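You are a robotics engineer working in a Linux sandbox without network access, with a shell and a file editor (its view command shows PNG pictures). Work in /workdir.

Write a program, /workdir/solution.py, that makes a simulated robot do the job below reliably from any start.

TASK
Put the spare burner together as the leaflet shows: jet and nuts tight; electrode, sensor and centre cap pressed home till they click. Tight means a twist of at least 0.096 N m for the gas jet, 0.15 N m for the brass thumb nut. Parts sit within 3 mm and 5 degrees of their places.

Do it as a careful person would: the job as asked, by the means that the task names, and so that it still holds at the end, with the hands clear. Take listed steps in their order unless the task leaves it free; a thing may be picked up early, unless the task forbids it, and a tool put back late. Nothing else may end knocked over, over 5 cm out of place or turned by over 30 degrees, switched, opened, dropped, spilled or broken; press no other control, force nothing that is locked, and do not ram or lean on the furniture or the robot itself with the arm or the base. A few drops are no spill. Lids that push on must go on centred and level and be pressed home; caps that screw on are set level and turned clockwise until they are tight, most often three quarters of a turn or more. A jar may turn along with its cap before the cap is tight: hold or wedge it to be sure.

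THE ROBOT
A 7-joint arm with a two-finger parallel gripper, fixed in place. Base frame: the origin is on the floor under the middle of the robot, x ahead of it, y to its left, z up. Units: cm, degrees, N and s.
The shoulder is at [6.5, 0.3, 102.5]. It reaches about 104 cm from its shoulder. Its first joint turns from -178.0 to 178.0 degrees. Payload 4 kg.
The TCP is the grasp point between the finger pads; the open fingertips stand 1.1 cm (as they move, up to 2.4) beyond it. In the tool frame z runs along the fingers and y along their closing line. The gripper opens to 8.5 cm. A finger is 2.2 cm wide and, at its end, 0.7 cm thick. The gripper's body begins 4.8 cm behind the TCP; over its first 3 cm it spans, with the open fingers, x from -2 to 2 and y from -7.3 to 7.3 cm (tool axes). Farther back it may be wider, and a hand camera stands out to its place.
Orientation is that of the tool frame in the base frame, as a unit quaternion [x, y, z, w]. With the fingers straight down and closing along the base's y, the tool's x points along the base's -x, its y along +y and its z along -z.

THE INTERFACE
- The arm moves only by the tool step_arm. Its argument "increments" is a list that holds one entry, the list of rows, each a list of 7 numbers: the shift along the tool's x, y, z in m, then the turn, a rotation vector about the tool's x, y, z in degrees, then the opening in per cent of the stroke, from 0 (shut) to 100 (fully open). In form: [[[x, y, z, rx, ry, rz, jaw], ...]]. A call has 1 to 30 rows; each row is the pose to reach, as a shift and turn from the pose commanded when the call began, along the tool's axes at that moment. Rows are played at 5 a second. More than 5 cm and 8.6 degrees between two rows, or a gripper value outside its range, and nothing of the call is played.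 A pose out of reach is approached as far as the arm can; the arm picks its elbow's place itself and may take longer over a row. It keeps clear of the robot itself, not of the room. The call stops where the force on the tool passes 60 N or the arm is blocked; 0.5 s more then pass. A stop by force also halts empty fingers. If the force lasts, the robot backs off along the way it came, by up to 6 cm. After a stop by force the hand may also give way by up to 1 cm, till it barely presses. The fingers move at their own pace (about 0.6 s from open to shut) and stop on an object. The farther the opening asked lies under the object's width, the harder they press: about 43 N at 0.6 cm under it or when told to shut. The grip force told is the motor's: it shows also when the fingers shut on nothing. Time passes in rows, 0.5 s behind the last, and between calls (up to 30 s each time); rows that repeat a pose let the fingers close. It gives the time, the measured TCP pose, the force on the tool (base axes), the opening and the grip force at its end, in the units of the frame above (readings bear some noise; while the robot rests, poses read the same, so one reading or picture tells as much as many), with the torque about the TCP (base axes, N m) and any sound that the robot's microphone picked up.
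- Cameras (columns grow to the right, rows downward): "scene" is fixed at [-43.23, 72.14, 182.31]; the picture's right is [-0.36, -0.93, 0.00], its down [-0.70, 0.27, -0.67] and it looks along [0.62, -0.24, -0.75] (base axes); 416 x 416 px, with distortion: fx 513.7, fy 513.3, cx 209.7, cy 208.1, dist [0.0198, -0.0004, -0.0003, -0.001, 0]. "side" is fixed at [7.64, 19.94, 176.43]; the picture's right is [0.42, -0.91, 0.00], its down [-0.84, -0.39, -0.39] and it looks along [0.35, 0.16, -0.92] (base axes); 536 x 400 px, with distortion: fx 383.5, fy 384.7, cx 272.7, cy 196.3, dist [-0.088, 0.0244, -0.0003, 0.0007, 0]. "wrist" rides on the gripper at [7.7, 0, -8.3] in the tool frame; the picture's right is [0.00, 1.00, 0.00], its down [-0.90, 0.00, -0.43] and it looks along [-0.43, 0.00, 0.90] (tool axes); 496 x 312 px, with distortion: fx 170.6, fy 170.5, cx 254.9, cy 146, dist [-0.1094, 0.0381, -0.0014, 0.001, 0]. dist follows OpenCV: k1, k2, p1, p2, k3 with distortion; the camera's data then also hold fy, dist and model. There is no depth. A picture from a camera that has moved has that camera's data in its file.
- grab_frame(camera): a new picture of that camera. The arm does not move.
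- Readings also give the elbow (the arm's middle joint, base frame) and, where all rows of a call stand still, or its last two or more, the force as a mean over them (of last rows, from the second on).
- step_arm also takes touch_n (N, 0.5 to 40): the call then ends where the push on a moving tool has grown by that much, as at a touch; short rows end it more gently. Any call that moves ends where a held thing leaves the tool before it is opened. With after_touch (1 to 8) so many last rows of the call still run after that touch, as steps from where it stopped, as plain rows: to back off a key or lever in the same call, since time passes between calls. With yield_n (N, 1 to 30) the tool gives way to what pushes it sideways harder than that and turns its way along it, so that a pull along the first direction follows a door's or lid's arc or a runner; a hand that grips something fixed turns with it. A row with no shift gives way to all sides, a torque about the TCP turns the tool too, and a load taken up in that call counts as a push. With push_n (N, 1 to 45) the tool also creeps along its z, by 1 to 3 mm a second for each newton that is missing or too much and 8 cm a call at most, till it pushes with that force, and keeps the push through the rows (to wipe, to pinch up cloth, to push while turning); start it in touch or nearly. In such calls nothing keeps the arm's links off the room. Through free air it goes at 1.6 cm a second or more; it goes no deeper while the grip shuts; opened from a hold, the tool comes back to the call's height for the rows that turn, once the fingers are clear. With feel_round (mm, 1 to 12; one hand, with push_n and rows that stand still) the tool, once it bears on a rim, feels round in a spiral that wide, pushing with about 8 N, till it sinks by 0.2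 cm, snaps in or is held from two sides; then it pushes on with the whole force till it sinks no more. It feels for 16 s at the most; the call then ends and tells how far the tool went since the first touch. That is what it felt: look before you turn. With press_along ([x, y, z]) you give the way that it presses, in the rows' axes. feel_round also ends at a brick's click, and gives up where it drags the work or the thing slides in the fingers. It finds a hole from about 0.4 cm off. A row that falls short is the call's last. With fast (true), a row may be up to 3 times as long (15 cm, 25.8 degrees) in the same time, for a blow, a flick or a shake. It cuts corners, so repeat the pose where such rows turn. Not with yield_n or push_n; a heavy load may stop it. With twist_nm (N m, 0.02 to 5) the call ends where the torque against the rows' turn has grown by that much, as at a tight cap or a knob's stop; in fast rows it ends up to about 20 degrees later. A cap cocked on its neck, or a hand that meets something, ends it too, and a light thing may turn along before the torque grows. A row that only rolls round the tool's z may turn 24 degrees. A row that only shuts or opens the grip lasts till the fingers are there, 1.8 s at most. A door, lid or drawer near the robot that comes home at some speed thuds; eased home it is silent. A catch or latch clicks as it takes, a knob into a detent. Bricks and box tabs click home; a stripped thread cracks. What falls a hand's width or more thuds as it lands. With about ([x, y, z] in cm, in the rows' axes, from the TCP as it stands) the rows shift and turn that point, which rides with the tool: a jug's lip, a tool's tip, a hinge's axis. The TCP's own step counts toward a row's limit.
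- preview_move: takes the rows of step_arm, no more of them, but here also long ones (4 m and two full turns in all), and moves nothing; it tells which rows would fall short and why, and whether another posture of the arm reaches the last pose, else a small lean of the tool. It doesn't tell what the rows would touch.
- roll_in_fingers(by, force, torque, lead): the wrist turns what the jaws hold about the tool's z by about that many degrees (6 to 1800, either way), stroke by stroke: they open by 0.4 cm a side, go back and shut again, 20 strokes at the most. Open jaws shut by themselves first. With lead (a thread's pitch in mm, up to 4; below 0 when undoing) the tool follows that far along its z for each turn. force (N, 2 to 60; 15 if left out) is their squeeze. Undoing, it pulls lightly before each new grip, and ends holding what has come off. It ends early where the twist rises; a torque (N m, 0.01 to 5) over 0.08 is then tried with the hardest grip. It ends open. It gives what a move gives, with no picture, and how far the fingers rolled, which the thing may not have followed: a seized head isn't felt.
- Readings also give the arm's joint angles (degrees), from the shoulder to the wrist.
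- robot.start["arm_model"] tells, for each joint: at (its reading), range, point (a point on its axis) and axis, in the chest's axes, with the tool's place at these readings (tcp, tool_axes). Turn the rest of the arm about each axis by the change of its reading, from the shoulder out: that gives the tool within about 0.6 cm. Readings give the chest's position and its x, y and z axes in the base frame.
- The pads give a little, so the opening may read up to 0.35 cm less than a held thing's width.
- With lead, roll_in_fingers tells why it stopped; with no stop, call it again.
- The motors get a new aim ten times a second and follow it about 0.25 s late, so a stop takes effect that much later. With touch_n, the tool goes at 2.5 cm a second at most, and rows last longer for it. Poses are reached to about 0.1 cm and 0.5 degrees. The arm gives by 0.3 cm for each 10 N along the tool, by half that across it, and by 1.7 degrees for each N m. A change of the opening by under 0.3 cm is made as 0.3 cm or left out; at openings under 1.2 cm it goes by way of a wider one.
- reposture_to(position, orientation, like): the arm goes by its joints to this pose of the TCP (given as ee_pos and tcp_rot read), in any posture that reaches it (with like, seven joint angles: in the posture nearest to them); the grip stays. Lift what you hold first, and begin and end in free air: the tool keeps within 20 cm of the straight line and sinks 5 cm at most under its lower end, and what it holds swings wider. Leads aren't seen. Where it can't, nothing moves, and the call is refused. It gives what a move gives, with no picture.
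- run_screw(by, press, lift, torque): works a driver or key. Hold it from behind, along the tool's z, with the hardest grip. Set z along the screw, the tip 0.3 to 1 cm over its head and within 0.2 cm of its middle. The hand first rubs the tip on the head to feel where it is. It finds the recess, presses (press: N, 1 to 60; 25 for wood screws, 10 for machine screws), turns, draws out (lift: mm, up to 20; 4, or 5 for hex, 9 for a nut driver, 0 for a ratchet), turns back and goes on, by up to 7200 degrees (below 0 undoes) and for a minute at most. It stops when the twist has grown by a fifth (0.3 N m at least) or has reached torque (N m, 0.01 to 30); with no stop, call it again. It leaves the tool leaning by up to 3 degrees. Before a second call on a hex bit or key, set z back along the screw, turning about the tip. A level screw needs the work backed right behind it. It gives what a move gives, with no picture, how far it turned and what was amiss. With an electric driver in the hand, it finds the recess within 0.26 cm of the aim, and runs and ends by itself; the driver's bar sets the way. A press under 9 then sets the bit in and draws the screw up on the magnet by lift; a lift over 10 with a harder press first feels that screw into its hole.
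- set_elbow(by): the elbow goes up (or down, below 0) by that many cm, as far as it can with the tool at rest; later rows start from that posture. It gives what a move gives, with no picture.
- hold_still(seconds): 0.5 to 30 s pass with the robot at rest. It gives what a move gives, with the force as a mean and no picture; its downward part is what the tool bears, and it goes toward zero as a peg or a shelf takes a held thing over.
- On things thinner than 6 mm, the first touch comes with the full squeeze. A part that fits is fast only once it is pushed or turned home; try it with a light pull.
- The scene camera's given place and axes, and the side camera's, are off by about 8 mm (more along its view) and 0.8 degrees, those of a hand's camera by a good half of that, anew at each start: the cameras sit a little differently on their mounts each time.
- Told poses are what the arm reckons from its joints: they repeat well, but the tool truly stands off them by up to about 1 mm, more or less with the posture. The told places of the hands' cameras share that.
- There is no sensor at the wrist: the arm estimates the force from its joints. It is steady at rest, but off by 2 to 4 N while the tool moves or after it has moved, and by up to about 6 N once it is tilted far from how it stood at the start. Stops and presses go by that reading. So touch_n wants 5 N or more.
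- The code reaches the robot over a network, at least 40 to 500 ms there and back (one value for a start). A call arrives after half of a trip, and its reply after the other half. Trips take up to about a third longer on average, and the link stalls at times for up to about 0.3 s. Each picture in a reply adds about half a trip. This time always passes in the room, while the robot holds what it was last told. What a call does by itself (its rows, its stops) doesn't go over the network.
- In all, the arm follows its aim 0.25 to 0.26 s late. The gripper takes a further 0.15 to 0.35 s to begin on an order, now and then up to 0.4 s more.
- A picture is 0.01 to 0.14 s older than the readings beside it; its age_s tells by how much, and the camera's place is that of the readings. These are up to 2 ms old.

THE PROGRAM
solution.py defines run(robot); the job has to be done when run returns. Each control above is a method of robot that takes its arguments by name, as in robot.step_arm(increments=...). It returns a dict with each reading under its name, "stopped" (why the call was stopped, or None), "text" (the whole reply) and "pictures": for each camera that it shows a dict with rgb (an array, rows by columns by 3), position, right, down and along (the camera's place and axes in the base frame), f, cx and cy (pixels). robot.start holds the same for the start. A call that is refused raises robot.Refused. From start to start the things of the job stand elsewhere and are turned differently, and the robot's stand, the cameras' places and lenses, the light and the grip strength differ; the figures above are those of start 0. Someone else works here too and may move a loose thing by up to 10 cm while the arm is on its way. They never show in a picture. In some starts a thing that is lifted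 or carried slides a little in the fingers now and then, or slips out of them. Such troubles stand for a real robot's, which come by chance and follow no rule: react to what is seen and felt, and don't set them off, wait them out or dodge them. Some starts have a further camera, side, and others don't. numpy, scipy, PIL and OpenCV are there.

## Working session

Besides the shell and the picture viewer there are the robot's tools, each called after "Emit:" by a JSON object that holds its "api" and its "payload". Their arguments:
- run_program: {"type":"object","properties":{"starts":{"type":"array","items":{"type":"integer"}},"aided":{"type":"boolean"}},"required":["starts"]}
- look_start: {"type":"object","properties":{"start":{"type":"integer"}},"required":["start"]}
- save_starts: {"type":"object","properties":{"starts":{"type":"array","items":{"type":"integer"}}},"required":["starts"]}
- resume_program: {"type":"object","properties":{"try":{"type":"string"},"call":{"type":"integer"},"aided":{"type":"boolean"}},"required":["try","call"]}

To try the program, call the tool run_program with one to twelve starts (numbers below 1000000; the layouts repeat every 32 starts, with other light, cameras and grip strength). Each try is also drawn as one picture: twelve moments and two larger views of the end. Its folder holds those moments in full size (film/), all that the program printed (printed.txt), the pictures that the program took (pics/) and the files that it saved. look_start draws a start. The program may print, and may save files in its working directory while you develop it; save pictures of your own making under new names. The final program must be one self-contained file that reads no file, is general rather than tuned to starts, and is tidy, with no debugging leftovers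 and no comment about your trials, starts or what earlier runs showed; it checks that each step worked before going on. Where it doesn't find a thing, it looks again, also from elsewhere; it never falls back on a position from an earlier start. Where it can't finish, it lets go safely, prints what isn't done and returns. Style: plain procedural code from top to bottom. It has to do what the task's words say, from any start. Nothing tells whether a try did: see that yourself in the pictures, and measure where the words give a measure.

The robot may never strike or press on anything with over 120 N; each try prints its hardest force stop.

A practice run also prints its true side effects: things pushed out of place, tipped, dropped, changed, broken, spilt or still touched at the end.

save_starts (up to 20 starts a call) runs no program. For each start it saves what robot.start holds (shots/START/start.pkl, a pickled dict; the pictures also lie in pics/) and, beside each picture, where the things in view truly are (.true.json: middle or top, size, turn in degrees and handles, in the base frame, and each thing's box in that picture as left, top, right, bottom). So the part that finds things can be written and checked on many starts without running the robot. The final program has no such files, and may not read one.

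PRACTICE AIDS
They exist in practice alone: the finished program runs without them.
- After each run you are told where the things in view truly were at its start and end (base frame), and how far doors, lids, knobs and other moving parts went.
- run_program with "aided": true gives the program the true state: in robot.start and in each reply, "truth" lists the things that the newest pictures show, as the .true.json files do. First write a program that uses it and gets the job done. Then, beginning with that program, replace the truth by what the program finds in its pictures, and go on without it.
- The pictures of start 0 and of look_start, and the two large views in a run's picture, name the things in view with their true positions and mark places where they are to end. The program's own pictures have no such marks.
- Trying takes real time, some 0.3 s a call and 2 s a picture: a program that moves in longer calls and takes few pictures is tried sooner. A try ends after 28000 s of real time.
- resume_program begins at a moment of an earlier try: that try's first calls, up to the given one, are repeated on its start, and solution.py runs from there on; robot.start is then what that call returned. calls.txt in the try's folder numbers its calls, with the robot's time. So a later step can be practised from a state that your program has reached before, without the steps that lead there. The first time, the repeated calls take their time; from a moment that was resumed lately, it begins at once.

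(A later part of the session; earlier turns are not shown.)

```bash
cd /workdir && grep -n '' runs/018_start9/log.txt | sed -n '1,175p' | grep -v 'set_elbow\|travel\|^[0-9]*:     ' | cut -c1-210 | grep -v survey | head -120
```

```text
1:  #1 reposture_to t=4.7 p=[44.3, 37.84, 107.01] h=124.7 F=[1.3, 0.6, 1.5] o=8.52 g=0.1 q3,7=18,86 
2:  #2 pic[0] find_pan
5:  #5 pic[1] find_pan
8:  #8 pic[2] find_pan
12:  #12 pic[3] find_pan
16:  #16 pic[4] find_pan
21:  #21 pic[5] find_pan
22:>> find_pan  -> None [ 0.14 -0.08  0.46 -0.15  0.02 -0.46] [49.6  43.4  45.78] TRUE [49.7, 43.4, 76.5] yaw -45.0 tilt 0
23:== ('gas jet', 0, 0)
52:>> support pan 1 0.64
53:>> pan_has_moved  -> False [49.6  43.4  45.78]
64:>> choose_grip  -> [37.45 26.45 76.65 90.    0.  ] 
67:  #52 pic[14] pick_up
68:>> support gas jet 1 0.61
69:>> choose_grip  -> [37.24 26.69 76.65 95.05  0.  ] 
72:  #55 pic[15] pick_up
73:>> support gas jet 1 0.44
74:  #56 descend t=80.4 p=[37.23, 26.72, 76.65] h=95.2 F=[-0.3, -1.0, 3.1] o=3.64 g=0.1 q3,7=-1,54 
75:  #57 set_fingers t=81.8 p=[37.23, 26.71, 76.64] h=95.2 F=[-0.5, -1.2, 3.1] o=2.08 g=35.2 q3,7=-1,54 
76:>> close_on  -> True 
77:>> pick_up [gas jet@[37.29 26.72 74.  ] ax[0. 0. 1.] yaw5.4 s0.44] -> True TRUE [37.4, 26.7, 74.9] yaw -55.0 tilt 0
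78:>> choose_placing  -> [[49.6  43.39 78.62 90.78  0.  ], 0.16] 
79:  #58 carry_over t=83.0 p=[37.24, 26.67, 78.71] h=95.2 F=[0.7, -2.0, -0.8] o=2.08 g=35.3 q3,7=-1,54 
83:>> carry_over  -> True 
84:  #62 pic[16] put_on
85:>> note_slide  -> None gas jet@[49.62 43.41 81.4 ] ax[0. 0. 1.] yaw0.5 s0.44 mid [49.63 43.41 82.3 ] TRUE [49.7, 43.4, 82.0] yaw -60.0 tilt 0
86:>> support pan 1 0.68
87:>> pan_has_moved  -> False [49.6  43.4  45.78]
88:  #63 descend t=90.4 p=[49.63, 43.35, 79.48] h=90.3 F=[1.0, -1.0, -0.1] o=2.08 g=34.9 q3,7=0,46 
89:  #64 sink t=91.2 p=[49.61, 43.38, 79.35] h=90.3 F=[0.9, -1.1, 0.0] o=2.08 g=35.1 q3,7=0,46 
90:  #65 sink t=92.0 p=[49.61, 43.39, 79.25] h=90.3 F=[1.1, -0.3, 0.0] o=2.08 g=34.6 q3,7=0,46 
91:  #66 sink t=92.8 p=[49.56, 43.45, 79.05] h=90.3 F=[0.4, -0.7, -1.1] o=2.08 g=33.8 q3,7=0,46 
92:  #67 sink t=93.7 p=[49.61, 43.43, 78.95] h=90.3 F=[-1.2, 0.0, 0.6] o=2.08 g=35.0 q3,7=0,46 
93:  #68 sink t=94.5 p=[49.6, 43.43, 78.95] h=90.3 F=[-1.5, 1.7, 1.8] o=2.08 g=34.9 q3,7=0,46 
94:  #69 sink t=95.3 p=[49.6, 43.43, 78.95] h=90.3 F=[-1.9, 0.9, 4.2] o=2.08 g=34.7 q3,7=1,47 
95:  #70 sink t=96.1 p=[49.6, 43.43, 78.95] h=90.3 F=[-2.5, 0.1, 6.4] o=2.08 g=34.7 q3,7=1,47 
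96:  #71 sink t=96.9 p=[49.6, 43.43, 78.95] h=90.3 F=[-1.1, 1.9, 1.9] o=2.08 g=35.0 q3,7=1,47 
97:>> sink [[0.   0.   2.64], [49.6 43.4 75.9], 5] -> [49.59 43.44 76.31] 
98:  #72 feel_into_place t=97.7 p=[49.76, 43.29, 79.53] h=90.4 F=[0.7, -0.2, 1.2] o=2.08 g=35.2 q3,7=2,47 
99:  #73 feel_into_place t=98.5 p=[49.74, 43.44, 79.54] h=90.8 F=[0.3, 0.1, 0.3] o=2.08 g=34.6 q3,7=1,47 
100:  #74 sink t=99.4 p=[49.7, 43.37, 79.37] h=90.8 F=[0.9, -1.0, 0.4] o=2.08 g=34.5 q3,7=1,47 
101:  #75 sink t=100.2 p=[49.68, 43.37, 79.23] h=90.8 F=[0.7, -0.5, 0.2] o=2.08 g=34.5 q3,7=1,47 
102:  #76 sink t=101.0 p=[49.71, 43.37, 79.23] h=90.9 F=[-1.2, -0.9, 2.5] o=2.08 g=35.1 q3,7=1,47 
103:  #77 sink t=101.8 p=[49.71, 43.37, 79.23] h=90.8 F=[-2.5, -1.2, 4.3] o=2.08 g=34.5 q3,7=1,47 
104:  #78 sink t=102.6 p=[49.71, 43.38, 79.21] h=90.9 F=[-3.2, -2.0, 7.2] o=2.08 g=35.0 q3,7=1,47 
105:  #79 sink t=103.4 p=[49.69, 43.39, 79.21] h=90.8 F=[-2.0, -0.7, 3.1] o=2.08 g=34.8 q3,7=1,47 
106:>> sink [[0.   0.   2.64], [49.72 43.4  75.9 ], 5] -> [49.71 43.39 76.57] 
107:  #80 feel_into_place t=104.4 p=[49.82, 43.37, 79.5] h=90.8 F=[0.1, -0.1, -0.6] o=2.08 g=34.9 q3,7=1,47 
108:  #81 feel_into_place t=105.2 p=[49.49, 43.33, 79.58] h=90.8 F=[1.0, 0.1, -0.9] o=2.08 g=34.9 q3,7=1,47 
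109:  #82 sink t=106.0 p=[49.5, 43.34, 79.43] h=90.8 F=[1.3, 0.0, 0.1] o=2.08 g=34.4 q3,7=1,47 
110:  #83 sink t=106.8 p=[49.44, 43.44, 79.34] h=90.8 F=[1.1, -1.0, 0.2] o=2.08 g=34.7 q3,7=1,47 
111:  #84 sink t=107.8 p=[49.49, 43.39, 79.19] h=90.8 F=[1.6, -0.3, 1.0] o=2.08 g=34.5 q3,7=1,47 
112:  #85 sink t=108.6 p=[49.55, 43.42, 79.05] h=90.8 F=[2.1, 0.4, 0.0] o=2.08 g=35.3 q3,7=1,47 
113:  #86 sink t=109.4 p=[49.54, 43.43, 78.95] h=90.8 F=[3.8, 1.3, 0.6] o=2.08 g=35.1 q3,7=1,47 
114:  #87 sink t=110.2 p=[49.54, 43.43, 78.95] h=90.8 F=[3.3, 0.7, 3.1] o=2.08 g=34.6 q3,7=1,47 
115:  #88 sink t=111.0 p=[49.54, 43.43, 78.95] h=90.8 F=[4.2, 0.3, 4.3] o=2.08 g=34.8 q3,7=1,47 
116:  #89 sink t=111.8 p=[49.54, 43.42, 78.95] h=90.8 F=[3.7, 0.5, 6.7] o=2.08 g=35.2 q3,7=1,47 
117:  #90 sink t=112.7 p=[49.54, 43.42, 78.95] h=90.8 F=[5.2, 2.2, 0.7] o=2.08 g=34.3 q3,7=1,47 
118:>> sink [[0.   0.   2.64], [49.48 43.4  75.9 ], 5] -> [49.56 43.43 76.31] 
119:  #91 feel_into_place t=113.5 p=[49.25, 43.33, 79.47] h=90.9 F=[0.4, -0.9, 0.8] o=2.08 g=34.6 q3,7=1,47 
120:  #92 feel_into_place t=114.3 p=[49.61, 43.47, 79.53] h=90.8 F=[1.1, -1.0, -0.2] o=2.08 g=35.3 q3,7=1,47 
121:  #93 sink t=115.1 p=[49.44, 43.5, 79.4] h=90.8 F=[1.5, -1.4, 0.1] o=2.08 g=34.7 q3,7=1,47 
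122:  #94 sink t=115.9 p=[49.56, 43.48, 79.3] h=90.8 F=[0.7, -1.7, 0.4] o=2.08 g=34.7 q3,7=1,47 
123:  #95 sink t=116.7 p=[49.56, 43.49, 79.3] h=90.8 F=[-0.4, -3.5, 2.4] o=2.08 g=35.1 q3,7=1,47 
124:  #96 sink t=117.5 p=[49.57, 43.49, 79.29] h=90.8 F=[-1.4, -4.4, 5.4] o=2.08 g=35.2 q3,7=1,47 
125:  #97 sink t=118.3 p=[49.57, 43.49, 79.29] h=90.8 F=[-0.6, -3.7, 2.8] o=2.08 g=35.1 q3,7=1,47 
126:>> sink [[0.   0.   2.64], [49.54 43.5  75.9 ], 5] -> [49.57 43.49 76.65] 
127:  #98 feel_into_place t=119.3 p=[49.55, 43.53, 79.48] h=90.8 F=[1.0, -1.6, -0.7] o=2.08 g=34.7 q3,7=1,47 
128:  #99 feel_into_place t=120.1 p=[49.62, 43.28, 79.63] h=90.8 F=[0.5, -0.9, -0.5] o=2.08 g=34.5 q3,7=1,47 
129:  #100 sink t=120.9 p=[49.65, 43.27, 79.52] h=90.8 F=[0.3, -0.6, -0.6] o=2.08 g=34.9 q3,7=1,47 
130:  #101 sink t=121.7 p=[49.67, 43.29, 79.41] h=90.8 F=[0.5, -0.4, 0.1] o=2.08 g=34.7 q3,7=1,47 
131:  #102 sink t=122.5 p=[49.66, 43.31, 79.31] h=90.8 F=[0.1, -0.7, 1.4] o=2.08 g=34.7 q3,7=1,47 
132:  #103 sink t=123.3 p=[49.66, 43.31, 79.3] h=90.9 F=[-1.6, -1.2, 3.9] o=2.08 g=35.3 q3,7=1,47 
133:  #104 sink t=124.2 p=[49.66, 43.32, 79.29] h=90.9 F=[-2.1, -1.8, 5.5] o=2.08 g=34.8 q3,7=1,47 
134:  #105 sink t=125.0 p=[49.64, 43.33, 79.28] h=90.9 F=[-1.4, -1.0, 2.8] o=2.08 g=34.4 q3,7=1,47 
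135:>> sink [[0.   0.   2.64], [49.66 43.29 75.9 ], 5] -> [49.66 43.33 76.65] 
136:  #106 feel_into_place t=125.8 p=[49.73, 43.25, 79.57] h=90.8 F=[0.1, -0.4, -0.2] o=2.08 g=35.0 q3,7=1,47 
137:  #107 feel_into_place t=126.6 p=[49.57, 43.35, 79.7] h=90.8 F=[1.9, -0.6, -0.8] o=2.08 g=34.7 q3,7=1,47 
138:  #108 sink t=127.4 p=[49.55, 43.22, 79.53] h=90.8 F=[1.8, -0.2, -1.5] o=2.08 g=35.7 q3,7=1,47 
139:  #109 sink t=128.2 p=[49.46, 43.29, 79.32] h=90.8 F=[1.9, -0.6, -1.9] o=2.08 g=35.2 q3,7=1,47 
140:  #110 sink t=129.1 p=[49.57, 43.35, 79.25] h=90.8 F=[1.1, -1.0, -1.0] o=2.08 g=34.9 q3,7=1,47 
141:  #111 sink t=129.9 p=[49.48, 43.29, 79.14] h=91.0 F=[0.3, -0.6, -2.1] o=2.08 g=34.6 q3,7=1,47 
142:  #112 sink t=130.7 p=[49.48, 43.29, 78.96] h=90.8 F=[-0.1, -1.2, -1.7] o=2.08 g=35.0 q3,7=1,47 
143:  #113 sink t=131.5 p=[49.48, 43.29, 78.95] h=91.0 F=[-1.8, -1.7, 0.6] o=2.08 g=34.6 q3,7=1,47 
144:  #114 sink t=132.3 p=[49.48, 43.29, 78.95] h=91.0 F=[-2.7, -2.7, 3.7] o=2.08 g=34.6 q3,7=1,47 
145:  #115 sink t=133.1 p=[49.48, 43.29, 78.95] h=91.0 F=[-4.4, -3.1, 5.4] o=2.08 g=34.3 q3,7=1,47 
146:  #116 sink t=133.9 p=[49.48, 43.29, 78.95] h=91.0 F=[-3.1, -1.8, 1.1] o=2.08 g=34.8 q3,7=1,47 
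147:>> sink [[0.   0.   2.64], [49.54 43.29 75.9 ], 5] -> [49.48 43.3  76.31] 
148:  #117 feel_into_place t=134.8 p=[49.75, 43.24, 79.5] h=90.8 F=[1.2, -2.1, -2.2] o=2.08 g=35.0 q3,7=1,47 
149:  #118 feel_into_place t=135.6 p=[49.63, 43.55, 79.65] h=90.8 F=[0.3, -1.7, -0.6] o=2.08 g=34.9 q3,7=1,46 
150:  #119 sink t=136.4 p=[49.65, 43.45, 79.52] h=90.8 F=[-0.5, -1.7, 0.3] o=2.08 g=34.6 q3,7=1,46 
151:  #120 sink t=137.2 p=[49.65, 43.45, 79.35] h=90.8 F=[-1.1, -2.4, 1.3] o=2.08 g=34.9 q3,7=1,46 
152:  #121 sink t=138.0 p=[49.66, 43.46, 79.34] h=90.8 F=[-2.1, -4.1, 3.2] o=2.08 g=35.2 q3,7=1,46 
153:  #122 sink t=138.8 p=[49.66, 43.46, 79.34] h=90.8 F=[-3.0, -5.1, 6.0] o=2.08 g=35.0 q3,7=1,46 
154:  #123 sink t=139.7 p=[49.66, 43.45, 79.34] h=90.8 F=[-2.1, -4.4, 3.4] o=2.08 g=34.4 q3,7=1,46 
155:>> sink [[0.   0.   2.64], [49.66 43.5  75.9 ], 5] -> [49.66 43.46 76.7 ] 
156:  #124 feel_into_place t=140.5 p=[49.69, 43.57, 79.56] h=90.8 F=[0.4, -1.7, -0.4] o=2.08 g=34.1 q3,7=1,46 
157:  #125 feel_into_place t=141.3 p=[49.91, 43.41, 79.68] h=90.8 F=[-0.1, -1.6, -0.5] o=2.08 g=34.7 q3,7=1,47 
158:  #126 sink t=142.1 p=[49.87, 43.41, 79.52] h=90.8 F=[0.2, -0.9, -0.3] o=2.08 g=35.0 q3,7=1,47 
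159:  #127 sink t=142.9 p=[49.85, 43.3, 79.42] h=90.8 F=[0.5, -0.8, 0.2] o=2.08 g=34.8 q3,7=1,47 
160:  #128 sink t=143.7 p=[49.88, 43.43, 79.4] h=90.8 F=[1.5, -2.1, 2.1] o=2.08 g=34.5 q3,7=1,47 
161:  #129 sink t=144.5 p=[49.83, 43.44, 79.4] h=90.9 F=[1.3, -1.4, 4.8] o=2.08 g=35.1 q3,7=1,47 
162:  #130 sink t=145.3 p=[49.78, 43.42, 79.41] h=90.8 F=[1.1, -1.2, 2.1] o=2.08 g=34.5 q3,7=1,47 
163:>> sink [[0.   0.   2.64], [49.86 43.4  75.9 ], 5] -> [49.84 43.45 76.76] 
164:  #131 feel_into_place t=146.2 p=[49.77, 43.4, 79.54] h=90.8 F=[0.8, -1.9, -0.2] o=2.08 g=35.0 q3,7=1,47 
165:  #132 feel_into_place t=147.0 p=[49.34, 43.42, 79.78] h=90.9 F=[1.3, -2.4, 0.8] o=2.08 g=34.9 q3,7=1,46 
166:  #133 sink t=147.8 p=[49.37, 43.38, 79.57] h=90.8 F=[1.4, -2.3, 0.4] o=2.08 g=34.4 q3,7=1,46 
167:  #134 sink t=148.6 p=[49.34, 43.39, 79.44] h=90.8 F=[1.4, -2.5, 1.2] o=2.08 g=34.5 q3,7=1,46 
168:  #135 sink t=149.4 p=[49.36, 43.36, 79.31] h=90.8 F=[1.0, -2.5, 1.0] o=2.08 g=34.8 q3,7=1,46 
169:  #136 sink t=150.2 p=[49.34, 43.36, 79.21] h=90.8 F=[0.9, -2.2, 1.1] o=2.08 g=34.8 q3,7=1,46 
170:  #137 sink t=151.0 p=[49.34, 43.36, 79.21] h=90.8 F=[2.4, -2.9, 2.8] o=2.08 g=34.9 q3,7=1,46 
171:  #138 sink t=151.8 p=[49.34, 43.37, 79.2] h=90.8 F=[1.5, -5.2, 6.4] o=2.08 g=34.7 q3,7=1,46 
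172:  #139 sink t=152.6 p=[49.35, 43.35, 79.2] h=90.8 F=[2.9, -3.3, 3.1] o=2.08 g=34.8 q3,7=1,46 
173:>> sink [[0.   0.   2.64], [49.34 43.4  75.9 ], 5] -> [49.35 43.37 76.56] 
174:  #140 feel_into_place t=153.6 p=[49.28, 43.4, 79.62] h=90.8 F=[-0.7, -3.0, 1.6] o=2.08 g=34.7 q3,7=0,46 
175:  #141 feel_into_place t=154.4 p=[49.64, 43.58, 79.67] h=90.8 F=[-1.3, -3.4, 1.4] o=2.08 g=34.4 q3,7=0,46 
```

```bash
cd /workdir && for r in 14 28 31; do echo "--- $r"; awk '/^== .*ring/,/^== .*centre/' runs/018_start$r/log.txt | grep '^>>\|^==' | grep -v 'choose_grip\|close_on\|carry_over\|carry_out\|make_fast\|support' | sed 's/sink \[\[[^]]*\], /sink /; s/ax\[[^]]*\]//' | cut -c1-170 | head -62; done
```

```text
--- 14
== ('burner ring', 0, 0)
>> pick_up [burner ring@[27.33 51.89 74.  ]  yaw56.6 s0.62] -> True TRUE [27.2, 51.9, 75.5] yaw 57.0 tilt 0
>> choose_placing  -> [[44.76 38.29 81.55 44.77  0.  ], 0.22] 
>> note_slide  -> None burner ring@[44.71 38.24 81.71]  yaw-45.4 s0.62 mid [44.73 38.25 83.21] TRUE [44.8, 38.4, 82.8] yaw -44.0 tilt 0
>> pan_has_moved  -> False [44.77 38.3  44.72]
>> sink [44.77 38.3  78.5 ], 5] -> [44.77 38.28 78.49] 
>> sink [44.77 38.28 77.76], 6] -> [44.76 38.28 78.27] 
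>> sink [44.89 38.3  78.5 ], 5] -> [44.83 38.35 78.42] 
>> sink [44.83 38.35 77.76], 6] -> [44.82 38.26 78.24] 
>> sink [44.65 38.3  78.5 ], 5] -> [44.65 38.26 78.42] 
>> sink [44.65 38.26 77.76], 6] -> [44.63 38.28 78.22] 
>> sink [44.71 38.4  78.5 ], 5] -> [44.73 38.4  78.39] 
>> sink [44.73 38.4  77.76], 6] -> [44.72 38.42 78.23] 
>> sink [44.83 38.2  78.5 ], 5] -> [44.83 38.23 78.4 ] 
>> sink [44.83 38.23 77.76], 6] -> [44.82 38.23 78.23] 
>> sink [44.71 38.2  78.5 ], 5] -> [44.72 38.19 78.37] 
>> sink [44.72 38.19 77.76], 6] -> [44.73 38.22 78.21] 
>> sink [44.83 38.4  78.5 ], 5] -> [44.85 38.46 78.43] 
>> sink [44.85 38.46 77.76], 6] -> [44.83 38.44 78.23] 
>> sink [45.03 38.3  78.5 ], 5] -> [45.   38.35 79.38] 
>> sink [44.51 38.3  78.5 ], 5] -> [44.59 38.26 79.33] 
>> sink [44.77 38.56 78.5 ], 5] -> [44.74 38.51 79.51] 
>> sink [44.77 38.04 78.5 ], 5] -> [44.75 38.07 79.38] 
>> sink [44.96 38.48 78.5 ], 5] -> [44.96 38.57 79.55] 
>> sink [44.59 38.12 78.5 ], 5] -> [44.63 38.08 78.48] 
>> sink [44.63 38.08 77.76], 6] -> [44.67 38.16 78.24] 
>> sink [44.59 38.48 78.5 ], 5] -> [44.6  38.5  79.57] 
>> sink [44.96 38.12 78.5 ], 5] -> [44.95 38.13 79.57] 
>> sink [44.71 38.2  78.5 ], 5] -> [44.72 38.14 78.47] 
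>> sink [44.72 38.14 77.76], 6] -> [44.74 38.17 78.24] 
>> feel_into_place  -> True 
>> seen_on_place [[burner ring, 0, 0]] -> burner ring@[44.77 38.3  77.91]  yaw134.7 TRUE [44.8, 38.3, 79.3] yaw -45.0 tilt 0
== ('brass thumb nut', 0, 8.2)
>> pick_up [brass thumb nut@[26.16 30.56 74.  ]  yaw0.0 s0.73] -> True TRUE [26.2, 30.6, 75.1] yaw 53.0 tilt 0
>> choose_placing  -> [[39.   44.11 82.28 74.72  0.  ], 0.04] 
>> note_slide  -> None brass thumb nut@[38.99 44.09 82.02]  yaw-0.0 s0.73 mid [38.99 44.08 83.08] TRUE [39.0, 44.2, 83.1] yaw 53.0 tilt 1
>> pan_has_moved  -> False [44.77 38.3  44.72]
>> sink [39.   44.13 78.5 ], 5] -> [38.98 44.13 78.73] 
>> feel_into_place  -> True 
>> screw_tight  -> True 
>> seen_on_place [[brass thumb nut, 0, 8.20]] -> brass thumb nut@[39.   44.13 78.15]  yaw134.7 TRUE [39.0, 44.2, 79.2] yaw 23.0 tilt 0
== ('brass thumb nut', 0, -8.2)
>> pick_up [brass thumb nut@[46.53 17.2  74.  ]  yaw0.0 s0.71] -> True TRUE [46.5, 17.2, 75.1] yaw 132.0 tilt 0
>> choose_placing  -> [[50.55 32.48 82.32 59.72  0.  ], 0.07] 
>> note_slide  -> None brass thumb nut@[50.58 32.45 82.04]  yaw14.3 s0.71 mid [50.58 32.45 83.1 ] TRUE [50.6, 32.5, 83.2] yaw 147.0 tilt 0
>> pan_has_moved  -> False [44.77 38.3  44.72]
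>> sink [50.54 32.47 78.5 ], 5] -> [50.52 32.52 78.71] 
>> feel_into_place  -> True 
>> screw_tight  -> True 
>> seen_on_place [[brass thumb nut, 0, -8.20]] -> brass thumb nut@[50.54 32.47 78.2 ]  yaw134.7 TRUE [50.5, 32.5, 79.2] yaw 117.0 tilt 0
== ('centre cap', 0, 0)
--- 28
== ('burner ring', 0, 0)
>> pick_up [burner ring@[22.03 63.51 74.  ]  yaw14.0 s0.60] -> False TRUE [15.3, 64.6, 75.5] yaw 34.0 tilt 0
>> pan_has_moved  -> False [34.69 48.39 43.86]
>> survey  -> None 
>> pick_up [burner ring@[15.38 64.63 74.  ]  yaw32.5 s0.64] -> True TRUE [15.3, 64.6, 75.5] yaw 34.0 tilt 0
>> choose_placing  -> [[34.62 48.32 81.56 44.03  0.  ], 0.21] 
>> note_slide  -> None burner ring@[34.64 48.31 81.77]  yaw-46.1 s0.64 mid [34.64 48.3  83.27] TRUE [34.6, 48.3, 83.0] yaw -43.0 tilt 0
>> pan_has_moved  -> False [34.69 48.39 43.86]
>> sink [34.69 48.39 78.5 ], 5] -> [34.76 48.41 79.24] 
>> sink [34.81 48.39 78.5 ], 5] -> [34.81 48.42 79.21] 
>> sink [34.57 48.39 78.5 ], 5] -> [34.6  48.37 79.29] 
>> sink [34.63 48.5  78.5 ], 5] -> [34.64 48.57 79.3 ] 
>> sink [34.75 48.29 78.5 ], 5] -> [34.83 48.3  79.3 ] 
>> sink [34.63 48.29 78.5 ], 5] -> [34.61 48.34 79.25] 
>> sink [34.75 48.5  78.5 ], 5] -> [34.79 48.51 79.26] 
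>> sink [34.95 48.39 78.5 ], 5] -> [34.94 48.37 79.25] 
>> sink [34.43 48.39 78.5 ], 5] -> [34.42 48.42 79.25] 
>> sink [34.69 48.65 78.5 ], 5] -> [34.74 48.64 79.22] 
>> sink [34.69 48.13 78.5 ], 5] -> [34.72 48.2  79.24] 
>> sink [34.88 48.58 78.5 ], 5] -> [34.91 48.6  79.17] 
>> sink [34.51 48.21 78.5 ], 5] -> [34.53 48.17 78.83] 
>> sink [34.51 48.58 78.5 ], 5] -> [34.48 48.55 79.2 ] 
>> sink [34.88 48.21 78.5 ], 5] -> [34.86 48.26 79.19] 
>> feel_into_place  -> False 
>> set_down  -> None 
>> pan_has_moved  -> False [34.69 48.39 43.86]
>> survey  -> None 
>> pick_up [burner ring@[18.46 65.38 74.  ]  yaw112.6 s0.58] -> True TRUE [18.4, 65.4, 75.5] yaw -67.0 tilt 0
>> choose_placing  -> [[34.73 48.43 81.66 43.54  0.  ], 0.11] 
>> note_slide  -> None burner ring@[34.65 48.36 81.73]  yaw133.8 s0.58 mid [34.66 48.37 83.23] TRUE [34.6, 48.3, 83.3] yaw -45.0 tilt 0
>> pan_has_moved  -> False [34.69 48.39 43.86]
>> sink [34.69 48.39 78.5 ], 5] -> [34.69 48.41 78.44] 
>> sink [34.69 48.41 77.76], 6] -> [34.71 48.4  77.74] 
>> feel_into_place  -> True 
>> seen_on_place [[burner ring, 0, 0]] -> burner ring@[34.69 48.39 77.91]  yaw133.9 TRUE [34.7, 48.4, 79.3] yaw -45.0 tilt 0
== ('brass thumb nut', 0, 8.2)
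>> pick_up [brass thumb nut@[ 8.98 48.02 74.  ]  yaw0.0 s0.67] -> True TRUE [9.0, 48.0, 75.1] yaw 94.0 tilt 0
>> choose_placing  -> [[29.01 54.3  82.31 88.86  0.  ], 0.03] 
>> note_slide  -> None brass thumb nut@[29.05 54.3  82.1 ]  yaw-1.3 s0.67 mid [29.05 54.3  83.16] TRUE [29.0, 54.3, 83.2] yaw 93.0 tilt 0
>> pan_has_moved  -> False [34.69 48.39 43.86]
>> sink [29.01 54.31 78.5 ], 5] -> [28.97 54.22 78.94] 
>> sink [29.13 54.31 78.5 ], 5] -> [29.07 54.3  79.03] 
>> sink [28.89 54.31 78.5 ], 5] -> [29.03 54.25 79.17] 
>> sink [28.95 54.41 78.5 ], 5] -> [28.96 54.4  79.28] 
>> sink [29.07 54.2  78.5 ], 5] -> [29.01 54.25 79.18] 
>> sink [28.95 54.2  78.5 ], 5] -> [28.99 54.21 79.2 ] 
>> sink [29.07 54.41 78.5 ], 5] -> [29.04 54.36 79.22] 
>> sink [29.27 54.31 78.5 ], 5] -> [29.15 54.32 79.31] 
>> sink [28.75 54.31 78.5 ], 5] -> [28.78 54.33 79.58] 
>> sink [29.01 54.57 78.5 ], 5] -> [29.   54.55 79.58] 
>> sink [29.01 54.05 78.5 ], 5] -> [29.03 54.11 79.5 ] 
>> sink [29.19 54.49 78.5 ], 5] -> [29.1  54.45 79.29] 
>> sink [28.83 54.12 78.5 ], 5] -> [28.83 54.13 79.57] 
>> sink [28.83 54.49 78.5 ], 5] -> [28.8  54.55 79.59] 
>> sink [29.19 54.12 78.5 ], 5] -> [29.23 54.15 79.58] 
>> sink [29.01 54.31 78.5 ], 5] -> [29.05 54.4  79.28] 
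>> feel_into_place  -> False 
>> set_down  -> None 
>> pick_up [brass thumb nut@[ 3.17 54.75 74.  ]  yaw0.0 s0.62] -> True TRUE [3.2, 54.7, 75.1] yaw -125.0 tilt 0
>> choose_placing  -> [[ 29.03  54.27  82.28 118.86   0.  ], 0.06] 
>> note_slide  -> None brass thumb nut@[29.04 54.4  82.07]  yaw-15.9 s0.62 mid [29.03 54.41 83.13] TRUE [29.0, 54.3, 83.2] yaw -140.0 tilt 0
>> pan_has_moved  -> True [34.47 48.22 44.53]
--- 31
== ('burner ring', 0, 0)
>> pick_up [burner ring@[27.54 68.44 74.  ]  yaw73.3 s0.59] -> True TRUE [27.6, 68.4, 75.5] yaw 73.0 tilt 0
>> choose_placing  -> [[44.66 53.39 81.72 30.52  9.97], 0.29] 
>> note_slide  -> None burner ring@[44.72 53.41 81.69]  yaw-44.5 s0.59 mid [44.72 53.4  83.19] TRUE [44.6, 53.4, 83.2] yaw -47.0 tilt 0
>> pan_has_moved  -> False [44.73 53.43 45.45]
>> sink [44.73 53.43 78.5 ], 5] -> [44.84 53.47 79.05] 
>> sink [44.85 53.43 78.5 ], 5] -> [44.86 53.49 79.01] 
>> sink [44.61 53.43 78.5 ], 5] -> [44.63 53.37 79.04] 
>> sink [44.67 53.53 78.5 ], 5] -> [44.68 53.61 79.07] 
>> sink [44.79 53.33 78.5 ], 5] -> [44.77 53.32 79.04] 
>> sink [44.67 53.33 78.5 ], 5] -> [44.68 53.3  79.  ] 
>> sink [44.79 53.53 78.5 ], 5] -> [44.81 53.56 79.03] 
>> sink [44.99 53.43 78.5 ], 5] -> [45.04 53.49 78.97] 
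>> sink [44.47 53.43 78.5 ], 5] -> [44.49 53.41 79.06] 
>> sink [44.73 53.69 78.5 ], 5] -> [44.74 53.65 79.08] 
>> sink [44.73 53.17 78.5 ], 5] -> [44.69 53.16 79.  ] 
>> sink [44.91 53.61 78.5 ], 5] -> [44.97 53.64 78.97] 
>> sink [44.55 53.25 78.5 ], 5] -> [44.47 53.23 78.41] 
>> sink [44.47 53.23 77.76], 6] -> [44.47 53.23 78.41] 
>> sink [44.55 53.61 78.5 ], 5] -> [44.76 53.51 78.52] 
>> sink [44.76 53.51 77.76], 6] -> [44.86 53.53 77.78] 
>> feel_into_place  -> True 
>> seen_on_place [[burner ring, 0, 0]] -> burner ring@[44.73 53.43 77.96]  yaw135.4 TRUE [44.6, 53.4, 79.3] yaw -45.0 tilt 0
== ('brass thumb nut', 0, 8.2)
>> pick_up [brass thumb nut@[24.73 54.26 74.  ]  yaw0.0 s0.70] -> True TRUE [24.7, 54.2, 75.1] yaw -128.0 tilt 0
>> choose_placing  -> [[38.89 59.16 82.27 90.45  0.  ], 0.02] 
>> note_slide  -> None brass thumb nut@[38.87 59.23 82.06]  yaw0.6 s0.70 mid [38.88 59.22 83.12] TRUE [38.8, 59.1, 83.1] yaw -127.0 tilt 0
>> pan_has_moved  -> False [44.73 53.43 45.45]
>> sink [38.89 59.18 78.5 ], 5] -> [38.91 59.22 78.77] 
>> feel_into_place  -> True 
>> screw_tight  -> True 
>> seen_on_place [[brass thumb nut, 0, 8.20]] -> brass thumb nut@[38.89 59.18 78.1 ]  yaw135.4 TRUE [38.9, 59.2, 79.2] yaw -157.0 tilt 0
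== ('brass thumb nut', 0, -8.2)
>> pick_up [brass thumb nut@[24.61 49.15 74.  ]  yaw0.0 s0.68] -> True TRUE [24.6, 49.1, 75.1] yaw 170.0 tilt 0
>> choose_placing  -> [[50.57 47.63 82.25 90.45  0.  ], 0.04] 
>> pan_has_moved  -> False [44.73 53.43 45.45]
>> survey  -> None 
>> pick_up [brass thumb nut@[24.71 49.15 74.  ]  yaw0.0 s0.68] -> True TRUE [24.7, 49.1, 75.1] yaw 157.0 tilt 0
>> choose_placing  -> [[50.57 47.69 82.31 90.45  0.  ], 0.04] 
>> pan_has_moved  -> False [44.73 53.43 45.45]
>> survey  -> None 
>> pick_up [brass thumb nut@[19.66 51.07 74.  ]  yaw0.0 s0.60] -> True TRUE [19.7, 50.9, 75.1] yaw -7.0 tilt 180
>> choose_placing  -> [[ 50.57  47.68  82.27 105.45   0.  ], 0.05] 
>> pan_has_moved  -> False [44.73 53.43 45.45]
>> survey  -> None 
>> pick_up [brass thumb nut@[24.62 46.87 74.  ]  yaw0.0 s0.45] -> False TRUE [24.6, 46.5, 75.2] yaw 52.0 tilt 90
>> pan_has_moved  -> False [44.73 53.43 45.45]
>> survey  -> None 
>> pick_up [brass thumb nut@[24.59 46.52 74.  ]  yaw0.0 s0.40] -> False TRUE [24.6, 46.5, 75.2] yaw 52.0 tilt 90
>> pan_has_moved  -> False [44.73 53.43 45.45]
>> survey  -> None 
>> pick_up [brass thumb nut@[38.92 59.23 77.02]  yaw0.0 s0.29] -> False TRUE [38.9, 59.2, 79.2] yaw -157.0 tilt 0
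>> pan_has_moved  -> False [44.73 53.43 45.45]
>> survey  -> None 
>> pan_has_moved  -> False [44.73 53.43 45.45]
>> survey  -> None 
>> pick_up [brass thumb nut@[24.55 46.8  74.  ]  yaw0.0 s0.42] -> False TRUE [24.5, 46.5, 75.2] yaw 52.0 tilt 90
```

```bash
cd /workdir && awk '/^== .*nut., 0, 8/,/feel_into_place  ->/' runs/018_start28/log.txt | grep -v support | sed 's/q3,7.*[0-9] $//' | cut -c1-130 | sed -n '18,75p'; echo; grep -n -B3 -A1 'thud' runs/018_start31/log.txt runs/018_start1/log.txt -h | cut -c1-260
```

```text
  #466 travel t=712.0 p=[29.08, 54.28, 85.62] h=88.7 F=[-3.4, -0.9, -1.4] o=2.5 g=31.1 q3,7=-4,20 ['hardest press of base, trunk o
  #467 travel t=713.0 p=[29.04, 54.28, 85.67] h=88.7 F=[-4.0, -0.6, -1.8] o=2.5 g=30.1 q3,7=-4,20 ['hardest press of base, trunk o
>> carry_over  -> True 
  #468 pic[58] put_on
>> note_slide  -> None brass thumb nut@[29.05 54.3  82.1 ] ax[ 0. -0.  1.] yaw-1.3 s0.67 mid [29.05 54.3  83.16] TRUE [29.0, 54.3,
>> pan_has_moved  -> False [34.69 48.39 43.86]
  #469 descend t=716.1 p=[28.99, 54.28, 83.02] h=88.7 F=[-2.6, 0.1, 2.7] o=2.5 g=31.1 q3,7=-4,19 ['hardest press of base, trunk or
  #470 sink t=717.2 p=[29.01, 54.32, 82.97] h=88.7 F=[-2.7, 0.2, 1.4] o=2.5 g=31.1 q3,7=-4,19 ['hardest press of base, trunk or ar
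  #471 sink t=718.3 p=[28.99, 54.33, 82.78] h=88.7 F=[-2.2, 0.6, 1.1] o=2.5 g=30.5 q3,7=-4,19 ['hardest press of base, trunk or ar
  #472 sink t=719.3 p=[28.99, 54.32, 82.63] h=88.7 F=[-3.2, 1.9, 1.4] o=2.5 g=30.6 q3,7=-4,19 ['hardest press of base, trunk or ar
  #473 sink t=720.4 p=[28.99, 54.22, 82.51] h=88.7 F=[-2.8, 0.0, 1.3] o=2.5 g=30.6 q3,7=-5,20 ['hardest press of base, trunk or ar
  #474 sink t=721.5 p=[28.98, 54.23, 82.51] h=89.2 F=[-4.6, -2.1, 3.8] o=2.5 g=30.9 q3,7=-4,20 ['hardest press of base, trunk or a
>> sink [[ 0.01 -0.    3.57], [29.01 54.31 78.5 ], 5] -> [28.97 54.22 78.94] 
  #475 feel_into_place t=722.6 p=[29.0, 54.26, 82.55] h=89.2 F=[-3.8, -0.7, -0.3] o=2.5 g=30.9 q3,7=-4,20 ['hardest press of base,
  #476 feel_into_place t=723.6 p=[29.06, 54.32, 83.06] h=89.2 F=[-1.2, 1.5, -0.5] o=2.5 g=30.7 q3,7=-4,20 ['hardest press of base,
  #477 sink t=724.6 p=[29.16, 54.27, 82.88] h=89.2 F=[-1.5, 1.2, -0.4] o=2.5 g=30.6 q3,7=-4,20 ['hardest press of base, trunk or a
  #478 sink t=725.6 p=[29.11, 54.41, 82.78] h=89.2 F=[-1.2, 0.7, 0.2] o=2.5 g=31.1 q3,7=-4,20 ['hardest press of base, trunk or ar
  #479 sink t=726.6 p=[29.05, 54.3, 82.61] h=89.2 F=[-2.0, 2.9, -0.4] o=2.43 g=31.1 q3,7=-4,20 ['hardest press of base, trunk or a
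  #480 sink t=727.8 p=[29.05, 54.3, 82.6] h=89.2 F=[-3.9, 1.0, 2.6] o=2.43 g=30.3 q3,7=-4,20 ['hardest press of base, trunk or arm
  #481 sink t=728.9 p=[29.05, 54.3, 82.6] h=89.2 F=[-4.8, 1.2, 3.7] o=2.43 g=30.8 q3,7=-4,20 ['hardest press of base, trunk or arm
  #482 sink t=729.9 p=[29.05, 54.3, 82.6] h=89.2 F=[-4.6, 1.6, 2.2] o=2.43 g=31.1 q3,7=-4,20 ['hardest press of base, trunk or arm
>> sink [[ 0.01 -0.    3.57], [29.13 54.31 78.5 ], 5] -> [29.07 54.3  79.03] 
  #483 feel_into_place t=731.0 p=[29.29, 54.29, 83.02] h=89.2 F=[-2.4, 0.2, -0.5] o=2.43 g=30.7 q3,7=-4,20 ['hardest press of base
  #484 feel_into_place t=732.0 p=[28.88, 54.3, 83.1] h=89.2 F=[-0.7, 0.4, -1.4] o=2.43 g=30.9 q3,7=-4,19 ['hardest press of base, 
  #485 sink t=733.0 p=[28.9, 54.33, 82.89] h=89.2 F=[-0.8, 0.5, -1.1] o=2.43 g=30.7 q3,7=-4,19 ['hardest press of base, trunk or a
  #486 sink t=734.1 p=[29.0, 54.26, 82.74] h=89.2 F=[0.8, -0.6, 0.2] o=2.3 g=30.5 q3,7=-4,19 ['hardest press of base, trunk or arm
  #487 sink t=735.2 p=[28.99, 54.26, 82.74] h=89.0 F=[3.6, -1.7, 1.7] o=2.3 g=30.8 q3,7=-4,19 ['hardest press of base, trunk or ar
  #488 sink t=736.2 p=[28.99, 54.26, 82.74] h=89.0 F=[4.1, -3.1, 3.5] o=2.3 g=30.7 q3,7=-4,19 ['hardest press of base, trunk or ar
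  #489 sink t=737.3 p=[28.99, 54.26, 82.74] h=89.0 F=[4.4, -2.6, 2.0] o=2.3 g=30.6 q3,7=-4,19 ['hardest press of base, trunk or ar
>> sink [[ 0.01 -0.    3.57], [28.89 54.31 78.5 ], 5] -> [29.03 54.25 79.17] 
  #490 feel_into_place t=738.3 p=[28.94, 54.26, 82.92] h=89.0 F=[3.3, -2.3, -1.6] o=2.3 g=31.0 q3,7=-4,19 ['hardest press of base,
  #491 feel_into_place t=739.3 p=[29.0, 54.47, 83.15] h=88.7 F=[-3.7, -0.4, -0.1] o=2.3 g=30.6 q3,7=-4,19 ['hardest press of base,
  #492 sink t=740.4 p=[28.9, 54.39, 82.94] h=88.7 F=[-1.7, -0.6, 0.5] o=2.3 g=32.0 q3,7=-4,19 ['hardest press of base, trunk or ar
  #493 sink t=741.4 p=[28.95, 54.4, 82.85] h=88.7 F=[-2.6, -0.6, 2.0] o=2.3 g=31.0 q3,7=-4,19 ['hardest press of base, trunk or ar
  #494 sink t=742.5 p=[28.95, 54.4, 82.85] h=88.7 F=[-2.8, -0.7, 3.5] o=2.3 g=30.7 q3,7=-4,19 ['hardest press of base, trunk or ar
>> sink [[ 0.01 -0.    3.57], [28.95 54.41 78.5 ], 5] -> [28.96 54.4  79.28] 
  #495 feel_into_place t=743.5 p=[28.91, 54.34, 82.97] h=88.7 F=[-2.1, 0.5, -0.8] o=2.3 g=31.0 q3,7=-4,19 ['hardest press of base,
  #496 feel_into_place t=744.6 p=[29.06, 54.17, 83.21] h=88.7 F=[-1.4, 2.0, -0.8] o=2.3 g=30.6 q3,7=-4,19 ['hardest press of base,
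  #497 sink t=745.6 p=[29.04, 54.22, 83.03] h=88.7 F=[-2.2, 1.6, -0.8] o=2.3 g=30.3 q3,7=-4,19 ['hardest press of base, trunk or a
  #498 sink t=746.7 p=[29.02, 54.27, 82.99] h=88.7 F=[-1.9, 1.8, 0.9] o=2.3 g=31.0 q3,7=-4,19 ['hardest press of base, trunk or ar
  #499 sink t=747.8 p=[29.01, 54.24, 82.75] h=88.9 F=[-4.9, 2.4, 2.6] o=2.3 g=30.7 q3,7=-5,19 ['hardest press of base, trunk or ar
  #500 sink t=748.8 p=[29.02, 54.24, 82.75] h=88.9 F=[-5.7, 2.9, 4.1] o=2.3 g=30.8 q3,7=-5,19 ['hardest press of base, trunk or ar
>> sink [[ 0.01 -0.    3.57], [29.07 54.2  78.5 ], 5] -> [29.01 54.25 79.18] 
  #501 feel_into_place t=749.8 p=[29.04, 54.2, 82.77] h=88.9 F=[-5.4, 3.2, 0.2] o=2.3 g=30.6 q3,7=-5,19 ['hardest press of base, t
  #502 feel_into_place t=750.9 p=[28.94, 54.25, 83.16] h=88.7 F=[-1.1, 0.5, -0.4] o=2.3 g=30.4 q3,7=-4,19 ['hardest press of base,
  #503 sink t=752.0 p=[28.88, 54.18, 83.04] h=88.7 F=[-2.0, -0.5, -0.2] o=2.3 g=30.3 q3,7=-5,19 ['hardest press of base, trunk or 
  #504 sink t=753.1 p=[29.0, 54.22, 82.89] h=88.7 F=[-2.3, 0.4, -0.4] o=2.3 g=30.6 q3,7=-5,19 ['hardest press of base, trunk or ar
  #505 sink t=754.1 p=[28.97, 54.22, 82.77] h=88.7 F=[-2.1, 1.0, 0.3] o=2.3 g=31.2 q3,7=-5,19 ['hardest press of base, trunk or ar
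  #506 sink t=755.1 p=[28.97, 54.21, 82.77] h=88.7 F=[-0.6, 2.6, 1.8] o=2.3 g=31.0 q3,7=-5,19 ['hardest press of base, trunk or ar
  #507 sink t=756.2 p=[28.97, 54.2, 82.77] h=88.7 F=[-0.5, 2.5, 5.1] o=2.3 g=30.2 q3,7=-5,19 ['hardest press of base, trunk or arm
  #508 sink t=757.3 p=[28.96, 54.2, 82.77] h=88.7 F=[-0.1, 3.4, 2.3] o=2.3 g=30.5 q3,7=-5,19 ['hardest press of base, trunk or arm
>> sink [[ 0.01 -0.    3.57], [28.95 54.2  78.5 ], 5] -> [28.99 54.21 79.2 ] 
  #509 feel_into_place t=759.1 p=[28.97, 54.23, 83.07] h=88.7 F=[-2.8, 0.9, -0.8] o=2.3 g=31.0 q3,7=-5,19 ['hardest press of base,
  #510 feel_into_place t=760.1 p=[29.13, 54.46, 83.2] h=88.7 F=[-1.7, -1.0, 0.3] o=2.3 g=30.9 q3,7=-5,19 ['hardest press of base, 
  #511 sink t=761.3 p=[29.01, 54.52, 83.08] h=88.7 F=[-0.6, -0.2, 0.8] o=2.3 g=30.5 q3,7=-5,19 ['hardest press of base, trunk or a
  #512 sink t=762.3 p=[29.03, 54.34, 82.96] h=88.7 F=[-1.2, -0.6, 0.6] o=2.3 g=30.7 q3,7=-5,19 ['hardest press of base, trunk or a
  #513 sink t=763.5 p=[29.1, 54.41, 82.86] h=88.7 F=[-2.4, -0.6, 1.4] o=2.3 g=31.1 q3,7=-5,19 ['hardest press of base, trunk or ar
  #514 sink t=764.5 p=[29.04, 54.37, 82.79] h=88.7 F=[-3.4, -3.8, 4.1] o=2.3 g=30.9 q3,7=-5,19 ['hardest press of base, trunk or a
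```

```bash
cd /workdir && grep -n -m2 -B3 'hardest press' runs/018_start28/log.txt | cut -c1-330; grep -c 'hardest press' runs/018*/log.txt; cat runs/018*/log.txt | grep -o "\['.*" | sed 's/[0-9.]\+/N/g' | sort | uniq -c | sort -rn | head -20; grep -n -B3 -A1 ' left \|leaves' runs/018_start31/log.txt runs/018_start1/log.txt -h | cut -c1-260
```

```text
122-  #85 pic[18] pick_up
123->> support air sleeve 1 0.71
124->> choose_grip  -> [66.26 46.11 77.67 60.   10.  ] 
125:  #86 travel t=219.0 p=[62.19, 40.54, 84.65] h=60.0 F=[-0.1, 1.7, -0.1] o=5.18 g=0.0 q3,7=-8,22 ['the forearm leant on something, up to 64 N', 'hardest press of base, trunk or arm so far: 64 N', 'stopped in row 3: the arm was blocked (forearm on something outside); the commanded pose is now the measured one']
126:  #87 travel t=221.2 p=[66.25, 46.19, 80.35] h=59.9 F=[-4.3, 0.9, -0.8] o=5.18 g=0.1 q3,7=-9,23 ['hardest press of base, trunk or arm so far: 64 N']
runs/018_start1/log.txt:0
runs/018_start10/log.txt:0
runs/018_start13/log.txt:0
runs/018_start14/log.txt:0
runs/018_start15/log.txt:0
runs/018_start16/log.txt:0
runs/018_start17/log.txt:0
runs/018_start18/log.txt:0
runs/018_start19/log.txt:0
runs/018_start28/log.txt:688
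runs/018_start31/log.txt:0
runs/018_start9/log.txt:0
    652 ['hardest press of base, trunk or arm so far: N N']
    185 ['out of reach, approached as far as the arm can: row N']
     49 ['fingers rolled: N', 'strokes: N']
     30 ['fingers rolled: N', 'strokes: N', 'stopped: the twist at the wrist rose to the torque asked for']
     29 ['heard: snap']
     23 ['out of reach, approached as far as the arm can: row N', 'hardest press of base, trunk or arm so far: N N']
      5 ['stopped in row N: the held thing left the tool; the commanded pose is now the measured one']
      4 ['hardest press of base, trunk or arm so far: N N', 'fingers rolled: N', 'strokes: N']
      3 ['heard: snap', 'hardest press of base, trunk or arm so far: N N']
      2 ['hardest press of base, trunk or arm so far: N N', 'fingers rolled: N', 'strokes: N', 'stopped: the twist at the wrist rose to the torque asked for']
      2 ['hardest press of base, trunk or arm so far: N N', "stopped in row N: TOUCH"]
      1 ['the forearm leant on something, up to N N', 'hardest press of base, trunk or arm so far: N N', 'stopped in row N: the arm was blocked (forearm on something outside); the commanded pose is now the measured one']
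      1 ['hardest press of base, trunk or arm so far: N N', 'stopped in row N: the arm was blocked (hand on something outside); the commanded pose is now the measured one']
601->> close_on  -> True 
602->> pick_up [brass thumb nut@[24.61 49.15 74.  ] ax[0. 0. 1.] yaw0.0 s0.68] -> True TRUE [24.6, 49.1, 75.1] yaw 170.0 tilt 0
603->> choose_placing  -> [[50.57 47.63 82.25 90.45  0.  ], 0.04] 
604:  #438 carry_over t=736.5 p=[24.64, 49.18, 79.55] h=89.8 F=[1.2, -1.5, 0.7] o=0.0 g=21.8 q3,7=-1,20 ['stopped in row 3: the held thing left the tool; the commanded pose is now the measured one']
605-  #439 carry_over t=737.7 p=[24.62, 49.16, 81.59] h=89.8 F=[0.3, -0.1, -0.4] o=0.0 g=22.0 q3,7=-2,20 
--
668->> pick_up [brass thumb nut@[24.71 49.15 74.  ] ax[0. 0. 1.] yaw0.0 s0.68] -> True TRUE [24.7, 49.1, 75.1] yaw 157.0 tilt 0
669->> choose_placing  -> [[50.57 47.69 82.31 90.45  0.  ], 0.04] 
670-  #490 carry_over t=819.6 p=[24.71, 49.19, 79.52] h=89.7 F=[0.1, -0.8, 1.0] o=2.31 g=26.8 q3,7=3,23 
671:  #491 travel t=820.9 p=[24.68, 49.17, 85.63] h=90.2 F=[-0.8, 0.2, -0.6] o=0.0 g=21.4 q3,7=4,23 ['stopped in row 3: the held thing left the tool; the commanded pose is now the measured one']
672-  #492 travel t=823.3 p=[50.57, 47.66, 85.64] h=90.3 F=[-0.3, -0.2, 0.5] o=0.0 g=22.0 q3,7=4,45 
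--
734->> pick_up [brass thumb nut@[19.66 51.07 74.  ] ax[0. 0. 1.] yaw0.0 s0.60] -> True TRUE [19.7, 50.9, 75.1] yaw -7.0 tilt 180
735->> choose_placing  -> [[ 50.57  47.68  82.27 105.45   0.  ], 0.05] 
736-  #542 carry_over t=899.1 p=[19.73, 51.03, 79.53] h=105.0 F=[0.5, -2.4, -0.8] o=2.31 g=26.9 q3,7=-5,26 
737:  #543 travel t=900.4 p=[19.69, 51.09, 85.63] h=105.0 F=[2.0, -1.4, -0.2] o=0.0 g=19.9 q3,7=-5,27 ['stopped in row 3: the held thing left the tool; the commanded pose is now the measured one']
738-  #544 travel t=903.2 p=[50.55, 47.6, 85.58] h=105.6 F=[0.0, -2.6, 0.4] o=0.0 g=20.4 q3,7=-6,56 
--
76->> pick_up [gas jet@[61.32 38.02 74.  ] ax[0. 0. 1.] yaw23.1 s0.63] -> True TRUE [61.3, 38.1, 74.9] yaw 83.0 tilt 0
77->> choose_placing  -> [[39.68 53.34 78.6  60.35  0.  ], 0.20] 
78-  #57 carry_over t=83.0 p=[61.31, 38.03, 78.59] h=53.2 F=[0.9, 0.1, -1.6] o=2.08 g=44.8 q3,7=12,24 
79:  #58 travel t=84.3 p=[61.3, 38.0, 84.05] h=53.2 F=[0.4, 0.8, -1.0] o=0.0 g=33.2 q3,7=14,24 ['stopped in row 2: the held thing left the tool; the commanded pose is now the measured one']
80-  #59 travel t=86.8 p=[39.73, 53.28, 83.98] h=60.4 F=[1.3, 0.2, 0.0] o=0.0 g=32.8 q3,7=11,8 
```

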